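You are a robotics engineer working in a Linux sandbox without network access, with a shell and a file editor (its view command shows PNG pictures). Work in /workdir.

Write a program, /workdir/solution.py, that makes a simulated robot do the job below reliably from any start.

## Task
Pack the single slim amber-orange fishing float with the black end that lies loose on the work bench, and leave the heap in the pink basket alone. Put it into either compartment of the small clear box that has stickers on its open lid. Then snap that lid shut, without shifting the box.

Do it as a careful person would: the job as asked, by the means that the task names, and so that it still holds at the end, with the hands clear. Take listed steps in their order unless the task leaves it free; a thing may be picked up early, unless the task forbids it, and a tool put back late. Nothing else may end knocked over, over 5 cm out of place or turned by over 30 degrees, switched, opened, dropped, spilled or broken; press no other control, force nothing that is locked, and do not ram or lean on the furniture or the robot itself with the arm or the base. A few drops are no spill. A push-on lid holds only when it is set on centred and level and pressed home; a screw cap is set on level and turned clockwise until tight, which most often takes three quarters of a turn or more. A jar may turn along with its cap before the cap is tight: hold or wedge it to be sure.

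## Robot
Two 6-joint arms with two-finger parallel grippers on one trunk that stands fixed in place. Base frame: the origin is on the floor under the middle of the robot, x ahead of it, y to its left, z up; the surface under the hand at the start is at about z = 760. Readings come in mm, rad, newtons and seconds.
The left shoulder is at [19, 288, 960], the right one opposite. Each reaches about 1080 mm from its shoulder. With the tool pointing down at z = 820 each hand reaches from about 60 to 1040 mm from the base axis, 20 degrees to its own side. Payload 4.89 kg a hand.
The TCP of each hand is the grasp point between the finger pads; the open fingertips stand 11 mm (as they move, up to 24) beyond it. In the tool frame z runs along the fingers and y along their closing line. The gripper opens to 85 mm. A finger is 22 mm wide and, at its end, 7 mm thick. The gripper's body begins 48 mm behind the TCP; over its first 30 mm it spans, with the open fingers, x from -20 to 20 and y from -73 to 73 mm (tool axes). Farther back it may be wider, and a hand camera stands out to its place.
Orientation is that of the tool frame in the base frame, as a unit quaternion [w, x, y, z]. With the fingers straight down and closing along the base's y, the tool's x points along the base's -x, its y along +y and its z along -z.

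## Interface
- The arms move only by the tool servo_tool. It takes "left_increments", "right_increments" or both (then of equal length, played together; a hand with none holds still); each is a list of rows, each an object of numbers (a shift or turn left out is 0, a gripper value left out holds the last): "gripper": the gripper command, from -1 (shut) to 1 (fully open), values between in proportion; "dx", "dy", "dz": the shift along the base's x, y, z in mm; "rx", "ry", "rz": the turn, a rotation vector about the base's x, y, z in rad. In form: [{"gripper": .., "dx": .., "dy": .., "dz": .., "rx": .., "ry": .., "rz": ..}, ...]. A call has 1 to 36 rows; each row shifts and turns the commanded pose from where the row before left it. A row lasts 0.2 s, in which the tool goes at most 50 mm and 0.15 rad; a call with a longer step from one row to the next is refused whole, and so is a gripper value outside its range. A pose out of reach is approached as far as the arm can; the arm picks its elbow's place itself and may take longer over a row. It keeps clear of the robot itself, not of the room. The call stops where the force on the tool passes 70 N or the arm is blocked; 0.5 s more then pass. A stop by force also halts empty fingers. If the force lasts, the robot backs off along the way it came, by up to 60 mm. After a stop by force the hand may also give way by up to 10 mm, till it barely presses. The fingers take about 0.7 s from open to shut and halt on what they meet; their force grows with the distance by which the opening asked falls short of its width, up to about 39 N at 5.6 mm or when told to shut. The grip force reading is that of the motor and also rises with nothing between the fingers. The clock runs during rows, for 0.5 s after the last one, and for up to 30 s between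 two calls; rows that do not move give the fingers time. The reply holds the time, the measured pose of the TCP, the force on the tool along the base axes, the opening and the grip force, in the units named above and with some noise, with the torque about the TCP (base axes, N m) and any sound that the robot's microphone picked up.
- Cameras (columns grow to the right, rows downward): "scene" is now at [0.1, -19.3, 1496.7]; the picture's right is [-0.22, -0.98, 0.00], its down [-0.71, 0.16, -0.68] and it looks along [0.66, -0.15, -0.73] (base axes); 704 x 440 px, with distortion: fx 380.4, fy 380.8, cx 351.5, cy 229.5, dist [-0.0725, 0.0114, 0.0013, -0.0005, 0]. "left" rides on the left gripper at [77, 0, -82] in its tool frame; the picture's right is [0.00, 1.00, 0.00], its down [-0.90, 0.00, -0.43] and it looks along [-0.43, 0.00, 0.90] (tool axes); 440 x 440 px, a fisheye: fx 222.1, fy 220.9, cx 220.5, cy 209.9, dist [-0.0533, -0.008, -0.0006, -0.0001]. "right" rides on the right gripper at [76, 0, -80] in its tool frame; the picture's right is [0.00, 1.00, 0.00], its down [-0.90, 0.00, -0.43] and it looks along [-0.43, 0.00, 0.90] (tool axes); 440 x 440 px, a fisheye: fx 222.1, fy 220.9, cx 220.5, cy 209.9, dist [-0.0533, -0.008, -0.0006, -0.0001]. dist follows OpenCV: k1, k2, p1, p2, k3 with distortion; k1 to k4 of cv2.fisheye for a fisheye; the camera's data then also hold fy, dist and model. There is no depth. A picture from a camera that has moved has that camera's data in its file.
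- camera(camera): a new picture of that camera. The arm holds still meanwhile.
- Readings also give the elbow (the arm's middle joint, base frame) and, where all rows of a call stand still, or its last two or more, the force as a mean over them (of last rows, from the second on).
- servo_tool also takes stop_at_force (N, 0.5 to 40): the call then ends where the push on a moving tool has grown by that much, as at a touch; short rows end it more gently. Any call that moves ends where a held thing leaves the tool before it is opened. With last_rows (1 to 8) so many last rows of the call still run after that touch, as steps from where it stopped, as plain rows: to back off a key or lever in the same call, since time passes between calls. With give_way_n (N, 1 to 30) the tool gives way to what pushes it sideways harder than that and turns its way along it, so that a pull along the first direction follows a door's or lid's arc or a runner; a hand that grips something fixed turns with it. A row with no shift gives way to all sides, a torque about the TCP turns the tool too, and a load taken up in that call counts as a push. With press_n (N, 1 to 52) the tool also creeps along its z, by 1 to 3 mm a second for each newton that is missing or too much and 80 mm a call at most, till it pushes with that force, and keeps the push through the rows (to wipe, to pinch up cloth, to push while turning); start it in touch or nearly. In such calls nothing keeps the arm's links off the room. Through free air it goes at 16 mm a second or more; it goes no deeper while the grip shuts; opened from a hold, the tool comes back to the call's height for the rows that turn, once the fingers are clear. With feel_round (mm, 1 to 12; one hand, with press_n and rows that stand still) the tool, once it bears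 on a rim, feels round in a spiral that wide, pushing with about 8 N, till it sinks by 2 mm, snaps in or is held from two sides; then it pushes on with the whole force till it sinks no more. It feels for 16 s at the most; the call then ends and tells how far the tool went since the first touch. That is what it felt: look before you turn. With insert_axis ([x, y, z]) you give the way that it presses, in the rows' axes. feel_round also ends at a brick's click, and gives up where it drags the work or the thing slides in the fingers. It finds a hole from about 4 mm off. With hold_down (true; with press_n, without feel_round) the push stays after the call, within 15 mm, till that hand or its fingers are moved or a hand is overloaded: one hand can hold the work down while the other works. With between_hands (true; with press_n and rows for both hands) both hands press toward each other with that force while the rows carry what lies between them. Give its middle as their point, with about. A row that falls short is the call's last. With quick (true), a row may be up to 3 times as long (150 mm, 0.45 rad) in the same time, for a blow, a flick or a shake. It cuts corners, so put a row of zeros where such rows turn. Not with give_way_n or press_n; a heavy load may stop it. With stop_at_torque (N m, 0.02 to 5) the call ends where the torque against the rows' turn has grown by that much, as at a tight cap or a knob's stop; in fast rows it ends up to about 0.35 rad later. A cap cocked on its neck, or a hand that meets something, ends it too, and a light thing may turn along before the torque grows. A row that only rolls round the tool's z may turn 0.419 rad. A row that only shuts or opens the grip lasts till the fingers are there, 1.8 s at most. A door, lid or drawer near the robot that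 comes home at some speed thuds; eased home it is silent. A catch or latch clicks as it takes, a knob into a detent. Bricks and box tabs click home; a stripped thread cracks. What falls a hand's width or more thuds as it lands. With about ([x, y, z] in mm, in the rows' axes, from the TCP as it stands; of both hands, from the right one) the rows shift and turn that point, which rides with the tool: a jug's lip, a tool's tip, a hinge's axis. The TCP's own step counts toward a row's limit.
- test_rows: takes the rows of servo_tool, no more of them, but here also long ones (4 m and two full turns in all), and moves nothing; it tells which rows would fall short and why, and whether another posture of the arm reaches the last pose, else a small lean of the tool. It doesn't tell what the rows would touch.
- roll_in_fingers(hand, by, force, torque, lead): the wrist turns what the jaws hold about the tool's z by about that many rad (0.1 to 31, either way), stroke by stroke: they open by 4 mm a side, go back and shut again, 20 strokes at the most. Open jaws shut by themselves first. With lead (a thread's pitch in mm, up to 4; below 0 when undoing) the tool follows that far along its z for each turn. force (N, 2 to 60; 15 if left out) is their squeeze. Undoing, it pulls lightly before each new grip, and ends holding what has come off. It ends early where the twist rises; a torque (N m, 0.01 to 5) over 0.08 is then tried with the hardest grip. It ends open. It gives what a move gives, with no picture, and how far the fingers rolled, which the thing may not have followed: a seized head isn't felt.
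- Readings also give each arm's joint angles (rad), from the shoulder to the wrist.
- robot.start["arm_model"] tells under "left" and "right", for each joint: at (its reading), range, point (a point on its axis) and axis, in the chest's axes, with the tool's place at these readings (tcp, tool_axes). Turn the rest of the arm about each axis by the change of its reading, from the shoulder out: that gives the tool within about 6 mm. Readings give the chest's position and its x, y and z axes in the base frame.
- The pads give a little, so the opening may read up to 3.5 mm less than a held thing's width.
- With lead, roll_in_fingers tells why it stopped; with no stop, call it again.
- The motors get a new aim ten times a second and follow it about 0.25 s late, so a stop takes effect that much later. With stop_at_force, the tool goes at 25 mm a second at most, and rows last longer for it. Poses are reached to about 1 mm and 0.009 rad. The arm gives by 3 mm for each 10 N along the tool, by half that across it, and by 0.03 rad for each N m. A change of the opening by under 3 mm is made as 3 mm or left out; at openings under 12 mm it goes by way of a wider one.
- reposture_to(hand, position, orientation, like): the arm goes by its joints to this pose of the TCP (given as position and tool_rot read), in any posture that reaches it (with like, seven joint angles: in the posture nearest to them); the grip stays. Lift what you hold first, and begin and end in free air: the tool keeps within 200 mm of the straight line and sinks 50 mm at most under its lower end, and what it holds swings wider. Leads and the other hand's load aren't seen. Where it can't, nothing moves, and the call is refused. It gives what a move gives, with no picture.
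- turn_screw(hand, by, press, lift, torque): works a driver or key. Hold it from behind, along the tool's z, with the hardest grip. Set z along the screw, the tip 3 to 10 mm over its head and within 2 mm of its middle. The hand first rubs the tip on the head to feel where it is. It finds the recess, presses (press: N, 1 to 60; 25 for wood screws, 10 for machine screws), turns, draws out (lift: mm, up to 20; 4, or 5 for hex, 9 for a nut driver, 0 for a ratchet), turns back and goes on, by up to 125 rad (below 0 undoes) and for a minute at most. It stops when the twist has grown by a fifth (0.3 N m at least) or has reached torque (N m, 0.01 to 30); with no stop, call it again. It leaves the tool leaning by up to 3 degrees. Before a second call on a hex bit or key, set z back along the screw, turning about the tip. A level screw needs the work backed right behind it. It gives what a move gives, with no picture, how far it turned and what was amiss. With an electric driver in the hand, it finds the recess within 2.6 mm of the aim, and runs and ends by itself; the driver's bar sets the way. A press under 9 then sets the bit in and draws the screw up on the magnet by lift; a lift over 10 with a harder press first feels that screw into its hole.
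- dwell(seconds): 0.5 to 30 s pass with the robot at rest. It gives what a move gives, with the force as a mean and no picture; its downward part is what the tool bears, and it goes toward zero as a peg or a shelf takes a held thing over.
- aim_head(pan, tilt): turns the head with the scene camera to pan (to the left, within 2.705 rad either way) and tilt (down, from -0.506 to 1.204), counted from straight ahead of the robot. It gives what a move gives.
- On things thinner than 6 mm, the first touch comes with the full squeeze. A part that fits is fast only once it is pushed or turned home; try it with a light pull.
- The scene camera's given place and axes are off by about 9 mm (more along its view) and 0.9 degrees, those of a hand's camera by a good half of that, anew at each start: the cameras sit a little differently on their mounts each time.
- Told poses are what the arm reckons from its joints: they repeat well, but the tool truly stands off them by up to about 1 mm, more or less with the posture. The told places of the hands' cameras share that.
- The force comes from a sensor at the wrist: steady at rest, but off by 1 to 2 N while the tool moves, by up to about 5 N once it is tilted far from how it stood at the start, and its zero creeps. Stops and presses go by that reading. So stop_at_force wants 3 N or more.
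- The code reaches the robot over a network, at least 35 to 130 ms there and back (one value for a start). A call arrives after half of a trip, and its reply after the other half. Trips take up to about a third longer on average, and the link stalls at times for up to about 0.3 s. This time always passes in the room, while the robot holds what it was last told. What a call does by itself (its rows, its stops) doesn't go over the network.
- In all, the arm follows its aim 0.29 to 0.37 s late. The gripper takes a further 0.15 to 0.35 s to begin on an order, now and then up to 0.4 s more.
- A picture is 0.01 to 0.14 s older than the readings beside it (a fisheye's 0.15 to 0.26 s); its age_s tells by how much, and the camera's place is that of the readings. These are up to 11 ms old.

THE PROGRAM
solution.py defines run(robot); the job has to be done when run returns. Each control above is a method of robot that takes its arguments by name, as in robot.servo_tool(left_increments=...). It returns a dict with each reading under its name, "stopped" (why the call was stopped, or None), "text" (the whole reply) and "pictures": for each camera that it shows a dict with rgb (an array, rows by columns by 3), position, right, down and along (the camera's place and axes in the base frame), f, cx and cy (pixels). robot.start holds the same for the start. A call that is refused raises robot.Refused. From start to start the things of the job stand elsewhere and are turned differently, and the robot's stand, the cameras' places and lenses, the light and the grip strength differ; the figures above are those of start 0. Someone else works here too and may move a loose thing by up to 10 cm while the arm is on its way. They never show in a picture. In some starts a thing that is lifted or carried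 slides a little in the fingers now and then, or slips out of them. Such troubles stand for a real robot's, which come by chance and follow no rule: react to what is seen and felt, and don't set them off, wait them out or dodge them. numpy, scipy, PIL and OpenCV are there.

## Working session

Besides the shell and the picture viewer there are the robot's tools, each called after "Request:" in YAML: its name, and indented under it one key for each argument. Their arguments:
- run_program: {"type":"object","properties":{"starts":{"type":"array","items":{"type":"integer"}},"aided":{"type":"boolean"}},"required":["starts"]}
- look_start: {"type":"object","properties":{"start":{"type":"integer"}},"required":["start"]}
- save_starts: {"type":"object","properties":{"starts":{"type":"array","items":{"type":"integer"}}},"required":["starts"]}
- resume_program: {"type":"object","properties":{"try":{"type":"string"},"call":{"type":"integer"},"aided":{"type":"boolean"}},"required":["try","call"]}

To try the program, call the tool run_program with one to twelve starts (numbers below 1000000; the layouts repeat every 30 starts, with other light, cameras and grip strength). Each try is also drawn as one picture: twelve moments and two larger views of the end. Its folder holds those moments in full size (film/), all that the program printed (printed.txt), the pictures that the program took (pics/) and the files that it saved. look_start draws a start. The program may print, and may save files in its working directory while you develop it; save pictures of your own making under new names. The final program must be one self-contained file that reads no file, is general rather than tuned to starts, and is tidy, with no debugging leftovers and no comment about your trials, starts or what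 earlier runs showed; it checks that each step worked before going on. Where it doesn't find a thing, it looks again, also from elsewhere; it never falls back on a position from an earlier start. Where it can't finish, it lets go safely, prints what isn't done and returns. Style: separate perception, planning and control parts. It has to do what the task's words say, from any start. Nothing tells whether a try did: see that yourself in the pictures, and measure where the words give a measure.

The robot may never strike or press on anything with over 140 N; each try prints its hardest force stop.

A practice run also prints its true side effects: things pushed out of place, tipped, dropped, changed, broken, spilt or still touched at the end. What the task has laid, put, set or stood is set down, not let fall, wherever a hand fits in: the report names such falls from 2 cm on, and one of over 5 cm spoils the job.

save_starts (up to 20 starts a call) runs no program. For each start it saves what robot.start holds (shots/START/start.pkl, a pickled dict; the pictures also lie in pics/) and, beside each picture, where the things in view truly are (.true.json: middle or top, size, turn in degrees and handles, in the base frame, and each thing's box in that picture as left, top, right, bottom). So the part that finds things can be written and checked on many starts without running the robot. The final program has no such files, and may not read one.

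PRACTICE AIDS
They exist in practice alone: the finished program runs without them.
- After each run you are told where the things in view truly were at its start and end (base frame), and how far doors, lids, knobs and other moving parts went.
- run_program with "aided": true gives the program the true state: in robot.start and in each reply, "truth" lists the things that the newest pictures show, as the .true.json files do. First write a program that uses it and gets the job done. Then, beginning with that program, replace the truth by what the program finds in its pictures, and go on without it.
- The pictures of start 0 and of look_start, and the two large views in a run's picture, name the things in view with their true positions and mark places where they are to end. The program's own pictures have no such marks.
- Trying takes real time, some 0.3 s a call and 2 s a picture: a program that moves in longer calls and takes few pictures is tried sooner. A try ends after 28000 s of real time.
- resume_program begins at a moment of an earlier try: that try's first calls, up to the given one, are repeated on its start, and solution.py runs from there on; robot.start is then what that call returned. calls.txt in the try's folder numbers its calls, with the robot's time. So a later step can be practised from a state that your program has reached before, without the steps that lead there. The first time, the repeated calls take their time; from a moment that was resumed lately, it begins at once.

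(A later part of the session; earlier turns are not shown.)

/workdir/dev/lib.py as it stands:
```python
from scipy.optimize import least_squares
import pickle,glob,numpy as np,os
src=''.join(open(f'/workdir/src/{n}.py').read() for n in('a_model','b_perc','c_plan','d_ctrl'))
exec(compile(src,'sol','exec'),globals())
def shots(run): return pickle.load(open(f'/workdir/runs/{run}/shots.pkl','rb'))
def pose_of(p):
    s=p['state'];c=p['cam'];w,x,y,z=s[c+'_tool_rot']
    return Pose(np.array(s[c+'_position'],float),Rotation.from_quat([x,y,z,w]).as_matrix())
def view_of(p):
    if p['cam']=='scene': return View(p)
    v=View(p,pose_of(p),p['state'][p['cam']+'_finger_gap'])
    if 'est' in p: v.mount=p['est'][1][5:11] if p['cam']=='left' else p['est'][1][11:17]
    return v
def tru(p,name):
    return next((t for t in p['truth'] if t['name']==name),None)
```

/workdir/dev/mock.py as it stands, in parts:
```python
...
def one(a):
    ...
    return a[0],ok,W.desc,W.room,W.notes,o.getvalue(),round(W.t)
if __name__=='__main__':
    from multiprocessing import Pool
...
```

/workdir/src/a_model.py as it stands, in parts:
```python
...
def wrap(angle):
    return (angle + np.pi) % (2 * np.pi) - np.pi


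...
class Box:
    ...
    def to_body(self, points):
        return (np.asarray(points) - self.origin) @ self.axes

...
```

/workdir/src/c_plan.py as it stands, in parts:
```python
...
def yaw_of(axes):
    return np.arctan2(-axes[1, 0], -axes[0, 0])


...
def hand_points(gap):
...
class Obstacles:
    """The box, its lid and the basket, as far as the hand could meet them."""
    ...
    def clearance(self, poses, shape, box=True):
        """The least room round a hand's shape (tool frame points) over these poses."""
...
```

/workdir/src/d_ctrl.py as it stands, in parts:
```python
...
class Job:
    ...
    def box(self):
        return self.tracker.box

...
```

```bash
cd /workdir && echo box moved; timeout 500 python3 dev/mock.py "range(300)" -3 | cut -c1-260
```

```text
box moved
62 False ([0, 50], [643.0, -216.0, -72.0], [554.0, 226.0, 143.0])  [] ['Not done: the lid is not snapped shut (the hand cannot turn the lid).']
175 True ([0, 0], [627.0, -191.0, 6.0], [613.0, 181.0, -27.0]) (-2.3, ['move', 'carry', 'deliver', 'pack_float']) [] []
197 False ([0, 0], [553.0, 89.0, -36.0], [639.0, 175.0, 159.0])  [] ['Trying again: there is no room to take the float.', 'Not done: the float is not in the box and the lid is not snapped shut (too many attempts).']
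287 False ([0, 0], [565.0, 69.0, -20.0], [639.0, 175.0, 159.0])  ['aside-ends'] ['Not done: the float is not in the box and the lid is not snapped shut (there is no free place in reach to take the float anew).']
295 True ([0, 0], [636.0, -151.0, 21.0], [613.0, 181.0, -27.0]) (-5.0, ['move', 'carry', 'deliver', 'pack_float']) [] []
297 of 300 time [115.   131.05 152.  ]
```

```bash
cd /workdir; pgrep -fa mock.py | head; cat > t23.py <<'E'
import sys;sys.argv=['x']
exec(open('dev/mock.py').read().replace("__name__=='__main__'","False"))
import time
_c=Job.carry
def _cc(s,poses):
    sh=hand_points(9);O=Obstacles(W.box,W.basket)
    ps=[s.hand.pose]+list(poses)
    print('  carry',s.hand.side,len(poses),[(*W.box.to_body(p.tips).round().astype(int).tolist(),round(np.degrees(wrap(yaw_of(p.axes)-W.box.yaw))),round(O.clearance([p],sh))) for p in (ps if len(ps)<4 else [p for p in ps if O.clearance([p],sh)<10][:12]+ps[-1:])])
    return _c(s,poses)
Job.carry=_cc
for a in ((205,-2),(295,-3),(25,-1)):
    t=time.time();r=one(a);print(r[5][:1500],r[3],round(time.time()-t,1))
E
python3 t23.py
```

```text
  carry right 2 [(67, 431, 0, -16, 60), (67, 431, 5, -16, 60), (67, 431, 41, -16, 60)]
  carry right 32 [(124, 82, 41, 48, 6), (124, 67, 41, 50, 2), (124, 52, 41, 53, -2), (124, 37, 41, 56, -4), (124, 23, 41, 58, -3), (124, 8, 41, 61, 1), (117, 0, 41, 63, 9), (102, 0, 41, 66, 21)]
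  carry right 9 [(-31, -1, 43, 90, 23)]
  carry right 1 [(-31, -1, 43, 90, 23), (-30, -2, 43, 90, 23)]
Done: the float is in the box and the lid is snapped shut.
 (-3.5, ['move', 'carry', '_cc', 'deliver']) 1.9
  carry right 2 [(100, 317, 0, -48, 60), (100, 317, 5, -48, 60), (100, 317, 41, -48, 60)]
  carry right 25 [(122, 35, 41, 18, 8), (123, 20, 41, 21, 2), (125, 5, 41, 24, -5), (117, -6, 41, 28, -4), (106, -16, 41, 31, 2), (95, -26, 41, 35, 9), (95, -26, 41, 35, 9)]
  carry right 16 [(95, -26, 41, 35, 9), (-30, -2, 43, 90, 23)]
  carry right 1 [(-30, -2, 43, 90, 23), (-31, -3, 43, 90, 23)]
Done: the float is in the box and the lid is snapped shut.
 (-5.0, ['move', 'carry', '_cc', 'deliver']) 2.3
  carry right 2 [(93, 407, 0, -41, 60), (93, 407, 5, -41, 60), (93, 407, 41, -41, 60)]
  carry right 30 [(120, 67, 41, 38, 8), (121, 52, 41, 42, 7), (122, 38, 41, 45, 6), (123, 23, 41, 49, 7), (124, 8, 41, 52, 5), (103, 0, 41, 59, 25)]
  carry right 9 [(-30, -2, 43, 90, 23)]
  carry right 1 [(-30, -2, 43, 90, 23), (-29, -2, 43, 90, 22)]
Done: the float is in the box and the lid is snapped shut.
 (4.9, ['move', 'carry', '_cc', 'deliver']) 1.6
```

```bash
cd /workdir && wc -l src/*.py && cat build.sh && cat src/c_plan.py
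```

```text
  170 src/a_model.py
  435 src/b_perc.py
  383 src/c_plan.py
  618 src/d_ctrl.py
 1606 total
cat src/a_model.py src/b_perc.py src/c_plan.py src/d_ctrl.py > solution.py
if [ "$1" = dev ]; then
sed -i 's/^        if fit.sound:/        self.report = (fit.agreeing, fit.possible, fit.plain, round(fit.surprise, 1))\n&/; s/^        return touched and -3.0/        self.report = (height, self.clicked(), touched)\n&/' solution.py
cat dev/wrap.py >> solution.py
fi
python3 -c "import ast;ast.parse(open('solution.py').read())"
# =============================================================================
# Planning
# =============================================================================

TRAVEL_Z = BENCH_Z + 185.0          # the fingertips pass over lid and basket
CARRY_HEIGHT = RIM_Z + 12.0         # of the fingertips; a slipped float falls no farther
PARKED = {"left": (380.0, 570.0, 1080.0), "right": (380.0, -570.0, 1080.0)}
PINCH_RADIUS = LID_RADIUS - 18.0
PUSH_RADIUS = LID_RADIUS - 5.0
LID_GIVE = 1.5                      # the pinched lid runs ahead in the pads by so much
PUSH_FROM = np.radians(63.0)        # below this angle a push holds the box down


def yaw_of(axes):
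    return np.arctan2(-axes[1, 0], -axes[0, 0])


def blend(start, end, spin, via=(), step=20.0, turn_step=0.1):
    """Poses from start to end by way of some positions, spinning about the vertical."""
    corners = np.array([start.position, *via, end.position])
    lengths = np.concatenate([[0], np.cumsum(np.linalg.norm(np.diff(corners, axis=0), axis=1) + 1e-6)])
    rest = Rotation.from_matrix(turn(-UP * spin) @ end.axes @ start.axes.T).as_rotvec()
    count = int(max(lengths[-1] / step, (abs(spin) + np.linalg.norm(rest)) / turn_step)) + 1
    shares = np.linspace(0, 1, count + 1)[1:]
    positions = np.stack([np.interp(shares * lengths[-1], lengths, c) for c in corners.T], axis=1)
    axes = turn(np.outer(shares, UP * spin)) @ turn(np.outer(shares, rest)) @ start.axes
    return [Pose(p, a) for p, a in zip(positions, axes)]


class Reach:
    """What one arm can reach in the posture that it starts in."""

    MAX_STRETCH = 0.985

    def __init__(self, start, side):
        model = start["arm_model"][side]
        joints = [i for i, (low, high) in enumerate(model["range"]) if high > low]
        chest, chest_axes = np.array(start["chest position"]), np.array(start["chest axes"])
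        points = chest + np.array(model["point"])[joints] @ chest_axes
        across, along_wrist = np.array(model["axis"])[[joints[1], joints[4]]] @ chest_axes
        tcp = chest + np.array(model["tcp"]) @ chest_axes
        tool_z = np.array(model["tool_axes"])[2] @ chest_axes
        self.base = np.array([*points[0, :2], points[1, 2]])
        self.hand_length = (tcp - points[4]) @ tool_z
        wrist = tcp - self.hand_length * tool_z
        self.side_offset = (wrist - self.base) @ across
        self.wrist_length = abs((wrist - points[3]) @ along_wrist)
        self.arm_length = np.linalg.norm(np.cross(np.diff(points[1:4], axis=0), across), axis=1).sum()
        self.max_roll = model["range"][joints[5]][1] - 0.08

    def posture(self, poses):
        """For each pose the arm's stretch (1 is straight) and the wrist's roll."""
        axes = np.array([pose.axes for pose in poses])
        tool_x, tool_z = axes[..., 0], axes[..., 2]
        wrist = np.array([pose.position for pose in poses]) - self.hand_length * tool_z - self.base
        distance = np.maximum(np.hypot(wrist[:, 0], wrist[:, 1]), abs(self.side_offset))
        bearing = np.arctan2(wrist[:, 1], wrist[:, 0]) - np.arcsin(self.side_offset / distance)
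        across = np.stack([-np.sin(bearing), np.cos(bearing), 0 * bearing], axis=1)
        outward = unit(np.cross(tool_z, across))
        stretch = np.linalg.norm(np.cross(wrist - self.wrist_length * outward, across), axis=1)
        roll = np.arctan2((np.cross(outward, tool_x) * tool_z).sum(axis=1), -(outward * tool_x).sum(axis=1))
        return stretch / self.arm_length, roll

    def allows(self, poses):
        stretch, roll = self.posture(poses)
        return stretch.max() < self.MAX_STRETCH and abs(np.unwrap(roll)).max() < self.max_roll

    def strain(self, poses):
        """A cost that grows near the ends of the arm's reach and of the wrist's roll."""
        stretch, roll = self.posture(poses)
        return 60 * max(0.0, stretch.max() - 0.94) + 3 * max(0.0, abs(roll).max() - 2.6)

    def route(self, start, end, **options):
        """Poses from start to end, the way round that the wrist's range allows."""
        spin = wrap(yaw_of(end.axes) - yaw_of(start.axes))
        poses = blend(start, end, spin, **options)
        roll = np.unwrap(self.posture([start] + poses)[1])[-1]
        if abs(roll) > np.pi:
            poses = blend(start, end, spin - np.copysign(2 * np.pi, roll), **options)
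        return poses


def hand_points(gap):
    points = []
    for part in hand_parts(gap):
        shares = np.linspace(0, 1, 13)[:, None, None, None]
        points.append((part[:, None] * shares + part * (1 - shares)).reshape(-1, 3))
    points = np.concatenate(points)
    return points[np.unique(np.floor(points / 5.0), axis=0, return_index=True)[1]]


def distance_to_block(points, low, high):
    beyond = np.maximum(np.array(low) - points, points - np.array(high))
    return np.linalg.norm(np.maximum(beyond, 0), axis=-1) + np.minimum(beyond.max(axis=-1), 0)


class Obstacles:
    """The box, its lid and the basket, as far as the hand could meet them."""

    WALLS = [((x - 1, -RIM_Y, 0), (x + 1, RIM_Y, RIM_Z)) for x in (-RIM_X, DIVIDER_X, RIM_X)] + [
        ((-RIM_X, y - 1, 0), (RIM_X, y + 1, RIM_Z)) for y in (-RIM_Y, RIM_Y)]
    LID = ((-RIM_X - 1, 0, 0), (RIM_X + 1, LID_RADIUS + 3, LID_DEPTH))
    FAR = 60.0

    def __init__(self, box, basket):
        self.box, self.basket = box, basket

    def from_basket(self, points):
        if self.basket is None:
            return np.full(points.shape[:-1], self.FAR)
        edges = np.roll(self.basket, -1, axis=0) - self.basket
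        normals = unit(edges @ np.array([[0, -1], [1, 0]]))
        normals *= np.sign(((self.basket - self.basket.mean(axis=0)) * normals).sum(axis=1))[:, None]
        beside = (points[..., :2] @ normals.T - (self.basket * normals).sum(axis=1)).max(axis=-1)
        above = points[..., 2] - BENCH_Z - BASKET_TOP
        taper = np.interp(-above, (20.0, BASKET_TOP - BASKET_FOOT), (0.0, 0.6 * BASKET_FLARE))
        return np.maximum(beside + taper, above)

    def clearance(self, poses, shape, box=True):
        """The least room round a hand's shape (tool frame points) over these poses."""
        points = np.concatenate([pose.position + shape @ pose.axes.T for pose in poses])
        points = points[points[:, 2] < BENCH_Z + BASKET_TOP + self.FAR]
        room = self.from_basket(points).min(initial=self.FAR)
        if box:
            near = points[np.linalg.norm(points - self.box.hinge, axis=1) < 115 + self.FAR]
            room = distance_to_block(self.box.to_lid(near), *self.LID).min(initial=room)
            low = self.box.to_body(near[near[:, 2] < self.box.z + RIM_Z + 20])
            for wall in self.WALLS:
                room = distance_to_block(low, *wall).min(initial=room)
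        return float(room)


def tightness(room):
    """A cost that grows as the room round the hand shrinks."""
    return max(0.0, 18.0 - room) ** 2 / 30


def viewing_pose(reach, target, yaw, z):
    """A pose in reach whose camera looks down on the target, or None."""
    inward = unit((reach.base - target) * (1, 1, 0))
    for pull, twist in product((0, 40, 80, 120), (0, 0.35, -0.35)):
        position = target + 50 * heading(yaw + twist) + pull * inward
        pose = Pose(position, pointing_down(yaw + twist)).at_height(z)
        if reach.allows([pose]):
            return pose
    return None


@dataclass(frozen=True)
class Grasp:
    pose: Pose          # fingertips just over the surface
    lean: float         # about the closing line
    gap: float
    width: float        # of the float between the pads
    offset: float       # of the float's middle along the tool's x
    room: float         # round the hand on its way down
    cost: float

    @property
    def by_ends(self):
        return self.width > FLOAT_LENGTH / 2

    @property
    def lift(self):
        """The first way up: straight off the surface, then back along the fingers."""
        raised = self.pose.shifted(5 * UP)
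        return [raised, raised.backed((CARRY_HEIGHT - 6) / np.cos(self.lean))]


def holding_pose(middle, yaw, lean, offset):
    """The pose in which the pads' low ends hold a level float that has this middle."""
    axes = pointing_down(yaw) @ turn([0, lean, 0])
    tips = middle + offset * heading(yaw) + UP * (11 * abs(np.sin(lean)) + 1.0 - FLOAT_RADIUS)
    return Pose.at_tips(tips, axes)


def approach(pose):
    """The pose drawn back along the fingers to the travelling height."""
    return pose.backed((pose.position[2] - TRAVEL_Z) / pose.axes[2, 2])


def free_to_lie(obstacles, middle, yaw):
    """Whether the closing fingers can bring the float there without its ends pushing at anything."""
    line = np.outer(np.linspace(-0.5, 0.5, 11), [FLOAT_LENGTH, 0, 0])
    return obstacles.clearance([Pose(middle, pointing_down(yaw))], line) > FLOAT_RADIUS


def plan_grasp(reach, obstacles, thing):
    """The roomiest and most upright way to take the float across its body, or None.

    With a wide gap the hand can stand aside of the float; one finger then pushes it to the middle.
    """
    best = None
    leans, twists, slides = (0, 0.17, -0.17, 0.33, -0.33, 0.5, -0.5), (0, 0.3, -0.3), (0, 7, -7)
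    for gap, asides, gap_cost in ((30.0, (0,), 0.0), (17.0, (0,), 1.5), (44.0, (12, -12), 3.0),
                                  (60.0, (20, -20), 6.0)):
        shape = np.concatenate([hand_points(gap), hand_points(2 * FLOAT_RADIUS)])
        for aside, slide, flip, lean, twist in product(asides, slides, (0, np.pi), leans, twists):
            cost = gap_cost + 8 * abs(lean) + 8 * abs(twist) + 0.7 * abs(slide)
            offset = slide - 15 * np.sin(lean)
            if abs(offset) > 8 or (aside and twist) or (best and cost >= best.cost):
                continue
            middle, yaw = thing.middle + aside * heading(thing.yaw + np.pi / 2), thing.yaw + flip + twist
            pose = holding_pose(middle, yaw, lean, offset)
            way = [pose.backed(d) for d in (0, 15, 30, 50, 75, 100, 130)]
            if not reach.allows(way + [approach(pose)]):
                continue
            if (twist or aside) and not free_to_lie(obstacles, middle, yaw):
                continue
            room = obstacles.clearance([p.shifted(2 * UP) for p in way], shape)
            cost += tightness(room) + reach.strain(way)
            if room > 2.0 and (best is None or cost < best.cost):
                best = Grasp(pose, lean, gap, 2 * FLOAT_RADIUS, offset, room, cost)
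    return best


def plan_end_grasp(reach, obstacles, thing):
    """A hold on the two ends of a float that lies too near the box for a finger, or None."""
    gap, options = FLOAT_LENGTH + 12.0, []
    shape = np.concatenate([hand_points(gap), hand_points(FLOAT_LENGTH)])
    twists = (0, 0.1, -0.1, 0.2, -0.2, 0.3, -0.3)
    for flip, lean, twist, side in product((1, -1), (0, 0.15, -0.15), twists, (0, 1, -1)):
        offset = side * (8.5 - FLOAT_LENGTH / 2 * abs(twist))       # both ends stay on the pads
        pose = holding_pose(thing.middle, thing.yaw + flip * np.pi / 2 + twist, lean, offset)
        way = [pose.backed(d - tip_retreat(gap)) for d in (0, 15, 30, 50, 75, 130)]
        room = obstacles.clearance(way, shape)
        if room > 1.0 and reach.allows(way + [approach(pose)]):
            cost = tightness(room) + 15 * abs(lean) + 8 * abs(twist) + 0.3 * abs(offset)
            options.append(Grasp(pose, lean, gap, FLOAT_LENGTH, offset, room, cost))
    return min(options, key=lambda grasp: grasp.cost, default=None)


@dataclass(frozen=True)
class Spot:
    """A place on the box's floor, and the hand's turn and lean there."""
    x: float
    y: float
    turn: float
    lean: float

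    def pose(self, box, offset):
        middle = box.on_body([self.x, self.y, BOX_FLOOR + FLOAT_RADIUS])
        return holding_pose(middle, box.yaw + np.pi / 2 + self.turn, self.lean, offset)


def over(pose):
    return pose.shifted(UP * (CARRY_HEIGHT - BOX_FLOOR))


def plan_spot(reach, obstacles, held_lean, offset):
    """The best spot of the two compartments for this arm to set the float down, or None."""
    shape, best, least = hand_points(15.0), None, np.inf
    middles = ((DIVIDER_X - RIM_X) / 2, (DIVIDER_X + RIM_X) / 2)
    leans = sorted({held_lean, held_lean / 2, 0.0, 0.17, -0.17}, key=lambda lean: abs(lean - held_lean))
    for lean, flip, twist, y, x in product(leans, (0, np.pi), (0, 0.25, -0.25), (-2.0, -9.0), middles):
        cost = 6 * abs(lean - held_lean) + 0.2 * flip + 2 * abs(twist) + 0.05 * abs(y)
        spot = Spot(x, y, flip + twist, lean)
        pose = spot.pose(obstacles.box, offset)
        way = [pose, over(pose), pose.at_height(TRAVEL_Z - 60), pose.at_height(TRAVEL_Z)]
        if cost < least and reach.allows(way):
            room = obstacles.clearance(way, shape)
            cost += tightness(room) + reach.strain(way)
            if room > 3.0 and cost < least:
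                best, least = spot, cost
    return best


def plan_carry(reach, obstacles, start, end, gap):
    """A short, low way round the lid; failing that, a way over it."""
    level = start.tips + np.outer((-32, -22, 22, 32), heading(yaw_of(start.axes)))
    shape = np.concatenate([hand_points(gap), (level - start.position) @ start.axes])
    box, z = obstacles.box, start.position[2]
    wanted = min(7.0, obstacles.clearance([start, end], shape) - 1.0)

    def backing_out(direction):
        return blend(start, start.shifted(60 * heading(direction)), 0.0, step=15.0)

    lead = [start]
    if obstacles.clearance(lead, shape) < 30:
        leads = [way for way in map(backing_out, np.arange(12) * np.pi / 6) if reach.allows(way)]
        lead = max(leads + [lead], key=lambda way: obstacles.clearance(way, shape)
                   + 0.2 * obstacles.clearance(way[-1:], shape))
    first = lead[-1]

    # Of two ways round, the one towards the basket is the surer to stay over the bench.
    inland = box.origin[:2] if obstacles.basket is None else obstacles.basket.mean(axis=0)

    def length(via):
        corners = np.array([first.position, *via, end.position])
        outermost = np.linalg.norm(corners[:, :2] - inland, axis=1).max()
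        return np.linalg.norm(np.diff(corners, axis=0), axis=1).sum() + 2 * outermost + 30 * len(via)

    ring = [box.on_body([x, y, z - box.z]) for x, y in product((-180, -125, 0, 125, 180), (-110, 0, 90, 160))]
    ring = [p for p in ring if obstacles.clearance([Pose(p, end.axes)], shape[shape[:, 2] > -40]) > wanted]
    for via in sorted([()] + [(p,) for p in ring] + list(product(ring, ring)), key=length)[:120]:
        poses = reach.route(first, end, via=via, step=15.0)
        if reach.allows(poses) and obstacles.clearance(poses, shape) > wanted:
            return lead + poses
    high, above = first.backed(TRAVEL_Z - z), end.at_height(TRAVEL_Z)
    return lead + reach.route(first, high) + reach.route(high, above) + reach.route(above, end)


def plan_free_place(reaches, obstacles, held, landmark):
    """The pose that lays the held float in the open where these arms reach, or None.

    Only places between the box and the landmark or the basket are sure to be on the bench.
    """
    shape, origin = hand_points(held.width + 20.0), obstacles.box.origin
    marks = [landmark] + ([] if obstacles.basket is None else [obstacles.basket.mean(axis=0)])
    for mark, share in product(marks, np.linspace(0.1, 1.0, 10)):
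        middle = on_bench(origin + share * (on_bench(mark) - origin))
        pose = holding_pose(middle, yaw_of(held.pose.axes), held.lean, held.offset)
        way = [pose.backed(-tip_retreat(held.width)), pose.at_height(TRAVEL_Z)]
        in_reach = all(reach.allows(way[:1]) and reach.allows(way[1:]) for reach in reaches)
        if in_reach and obstacles.clearance(way, shape) > 18:
            return way[0]
    return None


@dataclass(frozen=True)
class Pinch:
    """A hold on a corner of the lid, with the hand in the lid's plane."""
    corner: float       # which end of the hinge
    facing: float       # 1: the camera is over the lid's middle
    lean: float         # outward, in the lid's plane
    until: float        # the lid angle at which the hand lets go

    def pose(self, box, angle):
        lid = replace(box, lid=angle)
        along, out, _ = lid.lid_axes.T
        z = -np.cos(self.lean) * out - self.corner * np.sin(self.lean) * along
        x = self.facing * (-self.corner * np.cos(self.lean) * along + np.sin(self.lean) * out)
        corner = lid.on_lid([self.corner * (RIM_X - 6.0), LID_RADIUS, LID_DEPTH / 2 - 0.2])
        axes = np.stack([x, np.cross(z, x), z], axis=1)
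        return Pose.at_tips(corner + (LID_RADIUS - PINCH_RADIUS) * z, axes)

    def swing(self, box, step=np.radians(3.0)):
        shares = np.linspace(0, 1, int(abs(box.lid - self.until) / step) + 2)
        poses = [self.pose(box, box.lid + share * (self.until - box.lid)) for share in shares]
        return [pose.shifted(share * LID_GIVE * box.axes[:, 1]) for pose, share in zip(poses, shares)]

    def way(self, box):
        swing = self.swing(box, np.radians(10.0))
        return [swing[0].backed(d) for d in (75, 45, 20)] + swing + [swing[-1].backed(d) for d in (20, 45)]


def plan_pinches(reach, obstacles):
    """(cost, pinch) for the ways in which this arm can turn the lid forward, best first."""
    shape, options = hand_points(24.0), []
    for corner, facing, lean, until in product((1, -1), (1, -1), (0, 0.25, -0.25, 0.5, 0.8), (50, 58)):
        pinch = Pinch(corner, facing, lean, np.radians(until))
        way = pinch.way(obstacles.box)
        if reach.allows(way) and reach.allows([way[0].at_height(max(TRAVEL_Z, way[0].position[2]))]):
            room = obstacles.clearance(way, shape, box=False)
            cost = 3 * abs(lean) + 20 * (lean > 0.6) + 3 * (facing < 0) + 0.1 * (until - 50)
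            if room > 5.0:
                options.append((cost + tightness(room - 10) + reach.strain(way), pinch))
    return sorted(options, key=lambda option: option[0])


def push_way(box, quarter):
    """Shut fingertips follow the lid's outer face down; `quarter` turns the hand by right angles."""
    axes = pointing_down(box.yaw + quarter * np.pi / 2)
    behind = (11.0 if quarter % 2 else 7.5) * box.axes[:, 1]
    angles = np.arange(PUSH_FROM + np.radians(8.0), np.radians(-4.0), -np.radians(2.0))
    arc = [replace(box, lid=angle).on_lid([0, PUSH_RADIUS, LID_DEPTH]) for angle in angles]
    way = [Pose.at_tips(point + behind, axes) for point in arc]
    return [way[0].shifted(25 * UP)] + way


def plan_push(reach, obstacles, yaw):
    """The hand's turn, in right angles from the hinge, for pushing the lid down, or None."""
    shape, options = hand_points(0.0), []
    for quarter in range(4):
        way = push_way(obstacles.box, quarter)
        way = [way[0].at_height(TRAVEL_Z)] + way[::3] + [way[-1].at_height(TRAVEL_Z)]
        room = obstacles.clearance(way, shape, box=False)
        if reach.allows(way) and room > 5.0:
            cost = 0.2 * abs(wrap(yaw_of(way[0].axes) - yaw)) + 2 * (quarter == 3)
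            options.append((cost + tightness(room - 10) + reach.strain(way), quarter))
    return min(options)[1] if options else None
```

```bash
cd /workdir && cat t23.py && cat dev/mock.py
```

```text
import sys;sys.argv=['x']
exec(open('dev/mock.py').read().replace("__name__=='__main__'","False"))
import time
_c=Job.carry
def _cc(s,poses):
    sh=hand_points(9);O=Obstacles(W.box,W.basket)
    ps=[s.hand.pose]+list(poses)
    print('  carry',s.hand.side,len(poses),[(*W.box.to_body(p.tips).round().astype(int).tolist(),round(np.degrees(wrap(yaw_of(p.axes)-W.box.yaw))),round(O.clearance([p],sh))) for p in (ps if len(ps)<4 else [p for p in ps if O.clearance([p],sh)<10][:12]+ps[-1:])])
    return _c(s,poses)
Job.carry=_cc
for a in ((205,-2),(295,-3),(25,-1)):
    t=time.time();r=one(a);print(r[5][:1500],r[3],round(time.time()-t,1))
# kinematic stand-in: exact perception, simple contacts; for finding logic errors only
import os;os.environ['OMP_NUM_THREADS']=os.environ['OPENBLAS_NUM_THREADS']='1'
exec(open('/workdir/dev/lib.py').read())
import sys,io,contextlib,traceback,inspect
cv2.setNumThreads(1)
STARTS=[{k:v for k,v in pickle.load(open(f'/workdir/shots/{s}/start.pkl','rb')).items() if k!='pictures'} for s in range(20)]
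def rim(c,r=55):
    a=np.radians(np.arange(0,360,15)+.1);p=np.c_[np.cos(a),np.sin(a)]
    return c+(np.sign(p)*(136.5-r,140.5-r)+r*p)@turn(UP*np.radians(4))[:2,:2].T
SH={}
LAY=[(686,-73,-118,510,32,-125,939,-61),(475,-87,-116,575,265,176,889,-11),(563,-173,-57,554,226,143,939,-11),(648,-189,32,751,59,-127,989,-111),(556,67,36,503,-45,-51,989,-61),(548,41,-112,817,230,146,989,-61),(673,-230,71,511,38,34,939,-61),(746,-67,34,514,92,136,989,-61),(596,-266,167,739,202,-44,889,-11),(543,42,179,824,-16,-156,989,-11),(591,125,-125,827,184,-147,989,-11),(640,-151,90,624,158,46,989,-11),(564,-42,-22,546,-156,-124,939,-61),(519,48,79,524,171,-25,939,-61),(528,16,-169,630,184,94,939,-61),(678,-154,143,664,131,0,939,-61),(484,98,-85,608,-22,-97,889,-61),(522,87,-14,639,175,159,939,-61),(512,-155,-118,782,77,-165,939,-111),(624,-92,-169,481,-32,17,889,-61),
(548,-239,-166,743,203,36,989,-61),(751,-172,-23,780,54,10,989,-61),(652,-244,-12,559,-11,100,939,-11),(525,95,151,734,69,-91,939,-11),(515,-198,171,559,204,13,939,-61),(635,-236,16,613,181,-27,939,-61),(513,-98,176,708,65,155,939,-11),(690,-68,3,725,176,-153,939,-61),(678,-229,129,733,-114,58,939,-111),(686,-4,125,714,131,104,939,-11)]
class World:
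    class Refused(Exception):pass
    def __init__(s,seed,wide=0):
        g=s.g=np.random.default_rng(seed);s.start=dict(STARTS[seed%20])
        off=np.array([g.choice([-50,0,50]),g.choice([-50,0,50])]);s.basket=rim(off+(939.,-61.))
        while 1:
            s.box=Box(*(off+(g.uniform(490,730),g.uniform(-300,70))),760.,g.uniform(-np.pi,np.pi),LID_OPEN)
            s.fl=Float(on_bench(off+(g.uniform(500,745),g.uniform(-280,215))),g.uniform(-np.pi,np.pi))
            if wide<0:
                l=LAY[seed%30];off=np.array(l[6:])-(939,-61);s.basket=rim(np.array(l[6:],float));m=g.uniform(30,100)*heading(g.uniform(0,7))[:2];t=g.uniform(-.5,.5)
                s.box=Box(*(l[:2]+m*(wide==-3)),760.,np.radians(l[2])+t*(wide==-3)+g.normal(0,.005),LID_OPEN);s.fl=Float(on_bench(l[3:5]+m*(wide==-2)),np.radians(l[5])+t*(wide==-2))
                if wide==-1:break
            O=Obstacles(s.box,s.basket);b=s.box.to_body(s.fl.middle)
            if wide!=-2 and O.from_basket(np.r_[edge_points(s.box)[:,:2].T,[np.full(137,880)]].T).min()<25 or wide!=-3 and O.from_basket(s.fl.middle+115*UP)<25:continue
            if abs(b[0])<RIM_X+30 and -RIM_Y-30<b[1]<RIM_Y+45+30:continue
            break
        s.desc=(off.tolist(),np.round([s.box.x,s.box.y,np.degrees(s.box.yaw)]).tolist(),np.round([*s.fl.middle[:2],np.degrees(s.fl.yaw)]).tolist())
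        s.R={k:Reach(s.start,k) for k in SIDES};L=Link(s)
        s.pose={k:Hand(L,k).pose for k in SIDES};s.gap={k:85. for k in SIDES}
        s.held=None;s.pinch=None;s.press=0;s.shut=False;s.notes=[];s.room=(99,'');s.t=0;s.herr=g.normal(0,10,2);s.berr=g.normal(0,5,2)
    def rd(s,**k):
        r=dict(stopped=None,text='',heard=None)
        for h in SIDES:
            x,y,z,w=Rotation.from_matrix(s.pose[h].axes).as_quat()
            r.update({h+'_position':s.pose[h].position.tolist(),h+'_tool_rot':[w,x,y,z],h+'_finger_gap':s.gap[h],h+'_contact_force':[0,0,5.]})
        return {**r,**k}
    def aim_head(s,**k):return s.rd()
    def dwell(s,**k):return s.rd()
    def test_rows(s,**k):return s.rd()
    def camera(s,camera):
        if camera=='scene':p=np.array([0,0,1500.])
        else:p=s.pose[camera].position+s.pose[camera].axes@(77,0,-82)
        return s.rd(pictures={camera:dict(position=p,cam=camera)})
    def grip(s,h,g):
        p=s.pose[h];was=s.gap[h];s.gap[h]=g
        if s.held and s.held[0]==h:
            if g>s.held[3]+1:
                f=s.fl;b=s.box.to_body(f.middle);z=BOX_FLOOR*(abs(b[0])<RIM_X and abs(b[1])<RIM_Y)
                if b[2]-z>15:s.notes.append('drop')
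                s.fl=Float(on_bench(f.middle)+z*UP,f.yaw);s.held=None
            else:s.gap[h]=s.held[3]
            return
        l=(s.fl.middle-p.tips)@p.axes;c=heading(s.fl.yaw)@p.axes[:,1]
        if g<9 and abs(l[0])<16 and abs(l[1])<was/2 and -16<l[2]<4:
            w=49. if abs(c)>.8 else 9.2;s.gap[h]=w
            s.held=(h,l*(1,0,1),np.array([0,1.,0]) if w>20 else np.array([1.,0,0]),w);s.sync(h);return
        q=s.box.to_lid(p.tips)
        s.pinch=h if g<6 and was>6 and abs(q[0])<RIM_X+5 and 60<q[1]<LID_RADIUS-8 and abs(q[2]-3)<4 else None
        if s.pinch:s.gap[h]=6.
    def sync(s,h):
        p=s.pose[h]
        if s.held and s.held[0]==h:
            a=p.axes@s.held[2];s.fl=Float(p.tips+p.axes@s.held[1],np.arctan2(a[1],a[0]))
        if s.pinch==h:
            q=s.box.to_body(p.tips)-(0,HINGE_Y,RIM_Z);s.box=replace(s.box,lid=np.arctan2(q[2],-q[1])-0.04)
    def servo_tool(s,left_increments=None,right_increments=None,stop_at_force=None):
        h='left' if left_increments else 'right';rows=left_increments or right_increments
        st=[f.function for f in inspect.stack(0)[2:9]];s.t+=.6
        if not rows or len(rows)>36:raise s.Refused('rows')
        if 'press_harder' in st:
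            s.press+=1;s.shut=s.press>2
            if s.shut:s.box=replace(s.box,lid=0.)
            return s.rd(heard='click' if s.shut else None)
        for r in rows:
            if 'gripper' in r:s.grip(h,(r['gripper']+1)/2*85);continue
            d,w=(np.array([r.get(k,0) for k in ks]) for ks in(('dx','dy','dz'),('rx','ry','rz')))
            if np.linalg.norm(d)>50 or np.linalg.norm(w)>.15:raise s.Refused('step')
            p=s.pose[h];n=Pose(p.position+d,turn(w)@p.axes);a,ro=s.R[h].posture([p,n]);s.t+=.2
            if a[1]>0.999 or abs(np.unwrap(ro)[1])>3.0544:
                s.notes.append(f'short {st[1:5]} {a[1]:.3f} {np.unwrap(ro).round(2)}');return s.rd(text='out of reach')
            s.pose[h]=n;s.sync(h)
            lid=bool({'turn_lid','snap_lid'}&set(st))
            if stop_at_force:
                b=s.box.to_body(n.tips);inside=abs(b[0])<RIM_X and abs(b[1])<RIM_Y+5
                z=760+11*abs(n.axes[2,0])-tip_retreat(s.gap[h])+inside*BOX_FLOOR-0.8
                if 'snap_lid' in st:z=760+RIM_Z+LID_DEPTH+(0.5 if s.shut else 3.5)
                if n.tips[2]<z and d[2]<0:
                    s.pose[h]=n.shifted(UP*(z-n.tips[2]));s.sync(h);return s.rd(stopped='touch')
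            if n.position[2]<1010:
                k=round(s.gap[h]);SH[k]=SH[k] if k in SH else hand_points(k)
                c=Obstacles(s.box,s.basket).clearance([n],SH[k],box=not lid or 'travel' in st)
                if c<s.room[0]:s.room=(round(c,1),st[1:5])
        return s.rd()
class View:
    def __init__(s,p,pose=None,gap=85):s.position=s.centre=p['position'];s.head=p['cam']=='scene'
def within(p,a):return a[0]<p[0]<a[1] and a[2]<p[1]<a[3]
def find_floats(v,area,step,z=BENCH_Z+FLOAT_RADIUS):
    m=W.fl.middle;m=v.position+(m-v.position)*(z-v.position[2])/(m[2]-v.position[2])+np.r_[W.herr,0]*v.head
    return [Float(m,W.fl.yaw+W.g.normal(0,.02))] if within(m,area) and not W.held and (v.head or np.linalg.norm((m-v.position)[:2])<300) else []
def find_held_float(v,p):return float(W.held[1][0]) if W.held else None
def search_boxes(v,area,step,count=1):return [replace(W.box,x=W.box.x+W.herr[0],y=W.box.y+W.herr[1],yaw=W.box.yaw+W.g.normal(0,.03))]
def find_stickered_box(v,a,l):return W.box
def sticker_match(v,b):return .9
def edge_visibility(v,b):return np.ones(137),np.ones(137)
def find_basket(v,area):
    c=W.basket.mean(0)
    if v.head:return c+(W.basket-c)*.96+W.herr+W.berr
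    p=W.basket[np.linalg.norm(W.basket-v.position[:2],axis=1)<170];p=c+(p-c)*1.03
    return p if len(p)>1 else None
def _up(s,v,side):
    b=W.box;s.mean[:5]=np.array([b.x,b.y,b.z,b.yaw,b.lid])+W.g.normal(0,1,5)*(.4,.4,.2,.003,.005);s.pictures[side]+=1;return True
BoxTracker.update=_up
_la=Job.lay_aside
def _l(s,h):W.notes.append('aside-ends' if s.held.by_ends else 'relay');return _la(s,h)
Job.lay_aside=_l
def one(a):
    global W
    W=World(*a);o=io.StringIO()
    with contextlib.redirect_stdout(o):
        try:run(W)
        except Exception:print('CRASH',traceback.format_exc()[-600:])
    b=W.box.to_body(W.fl.middle)
    ok=W.shut and abs(b[0])<RIM_X and abs(b[1])<RIM_Y and 'Done' in o.getvalue()
    return a[0],ok,W.desc,W.room,W.notes,o.getvalue(),round(W.t)
if __name__=='__main__':
    from multiprocessing import Pool
    wide=int(sys.argv[2]);L=eval(sys.argv[1]);R=[]
    with Pool(os.cpu_count()) as P:
        for r in P.imap_unordered(one,[(i,wide) for i in L]):
            R.append(r)
            if not r[1] or r[3][0]<1 or r[4] or 'Trying' in r[5]:
                print(r[0],r[1],r[2],r[3] if r[3][0]<3 else '',list(dict.fromkeys(r[4]))[:3],list(dict.fromkeys(r[5].strip().split('\n')))[:-1 if r[1] else None],flush=True)
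    print(sum(r[1] for r in R),'of',len(R),'time',np.percentile([r[6] for r in R],(50,95,100)))
```

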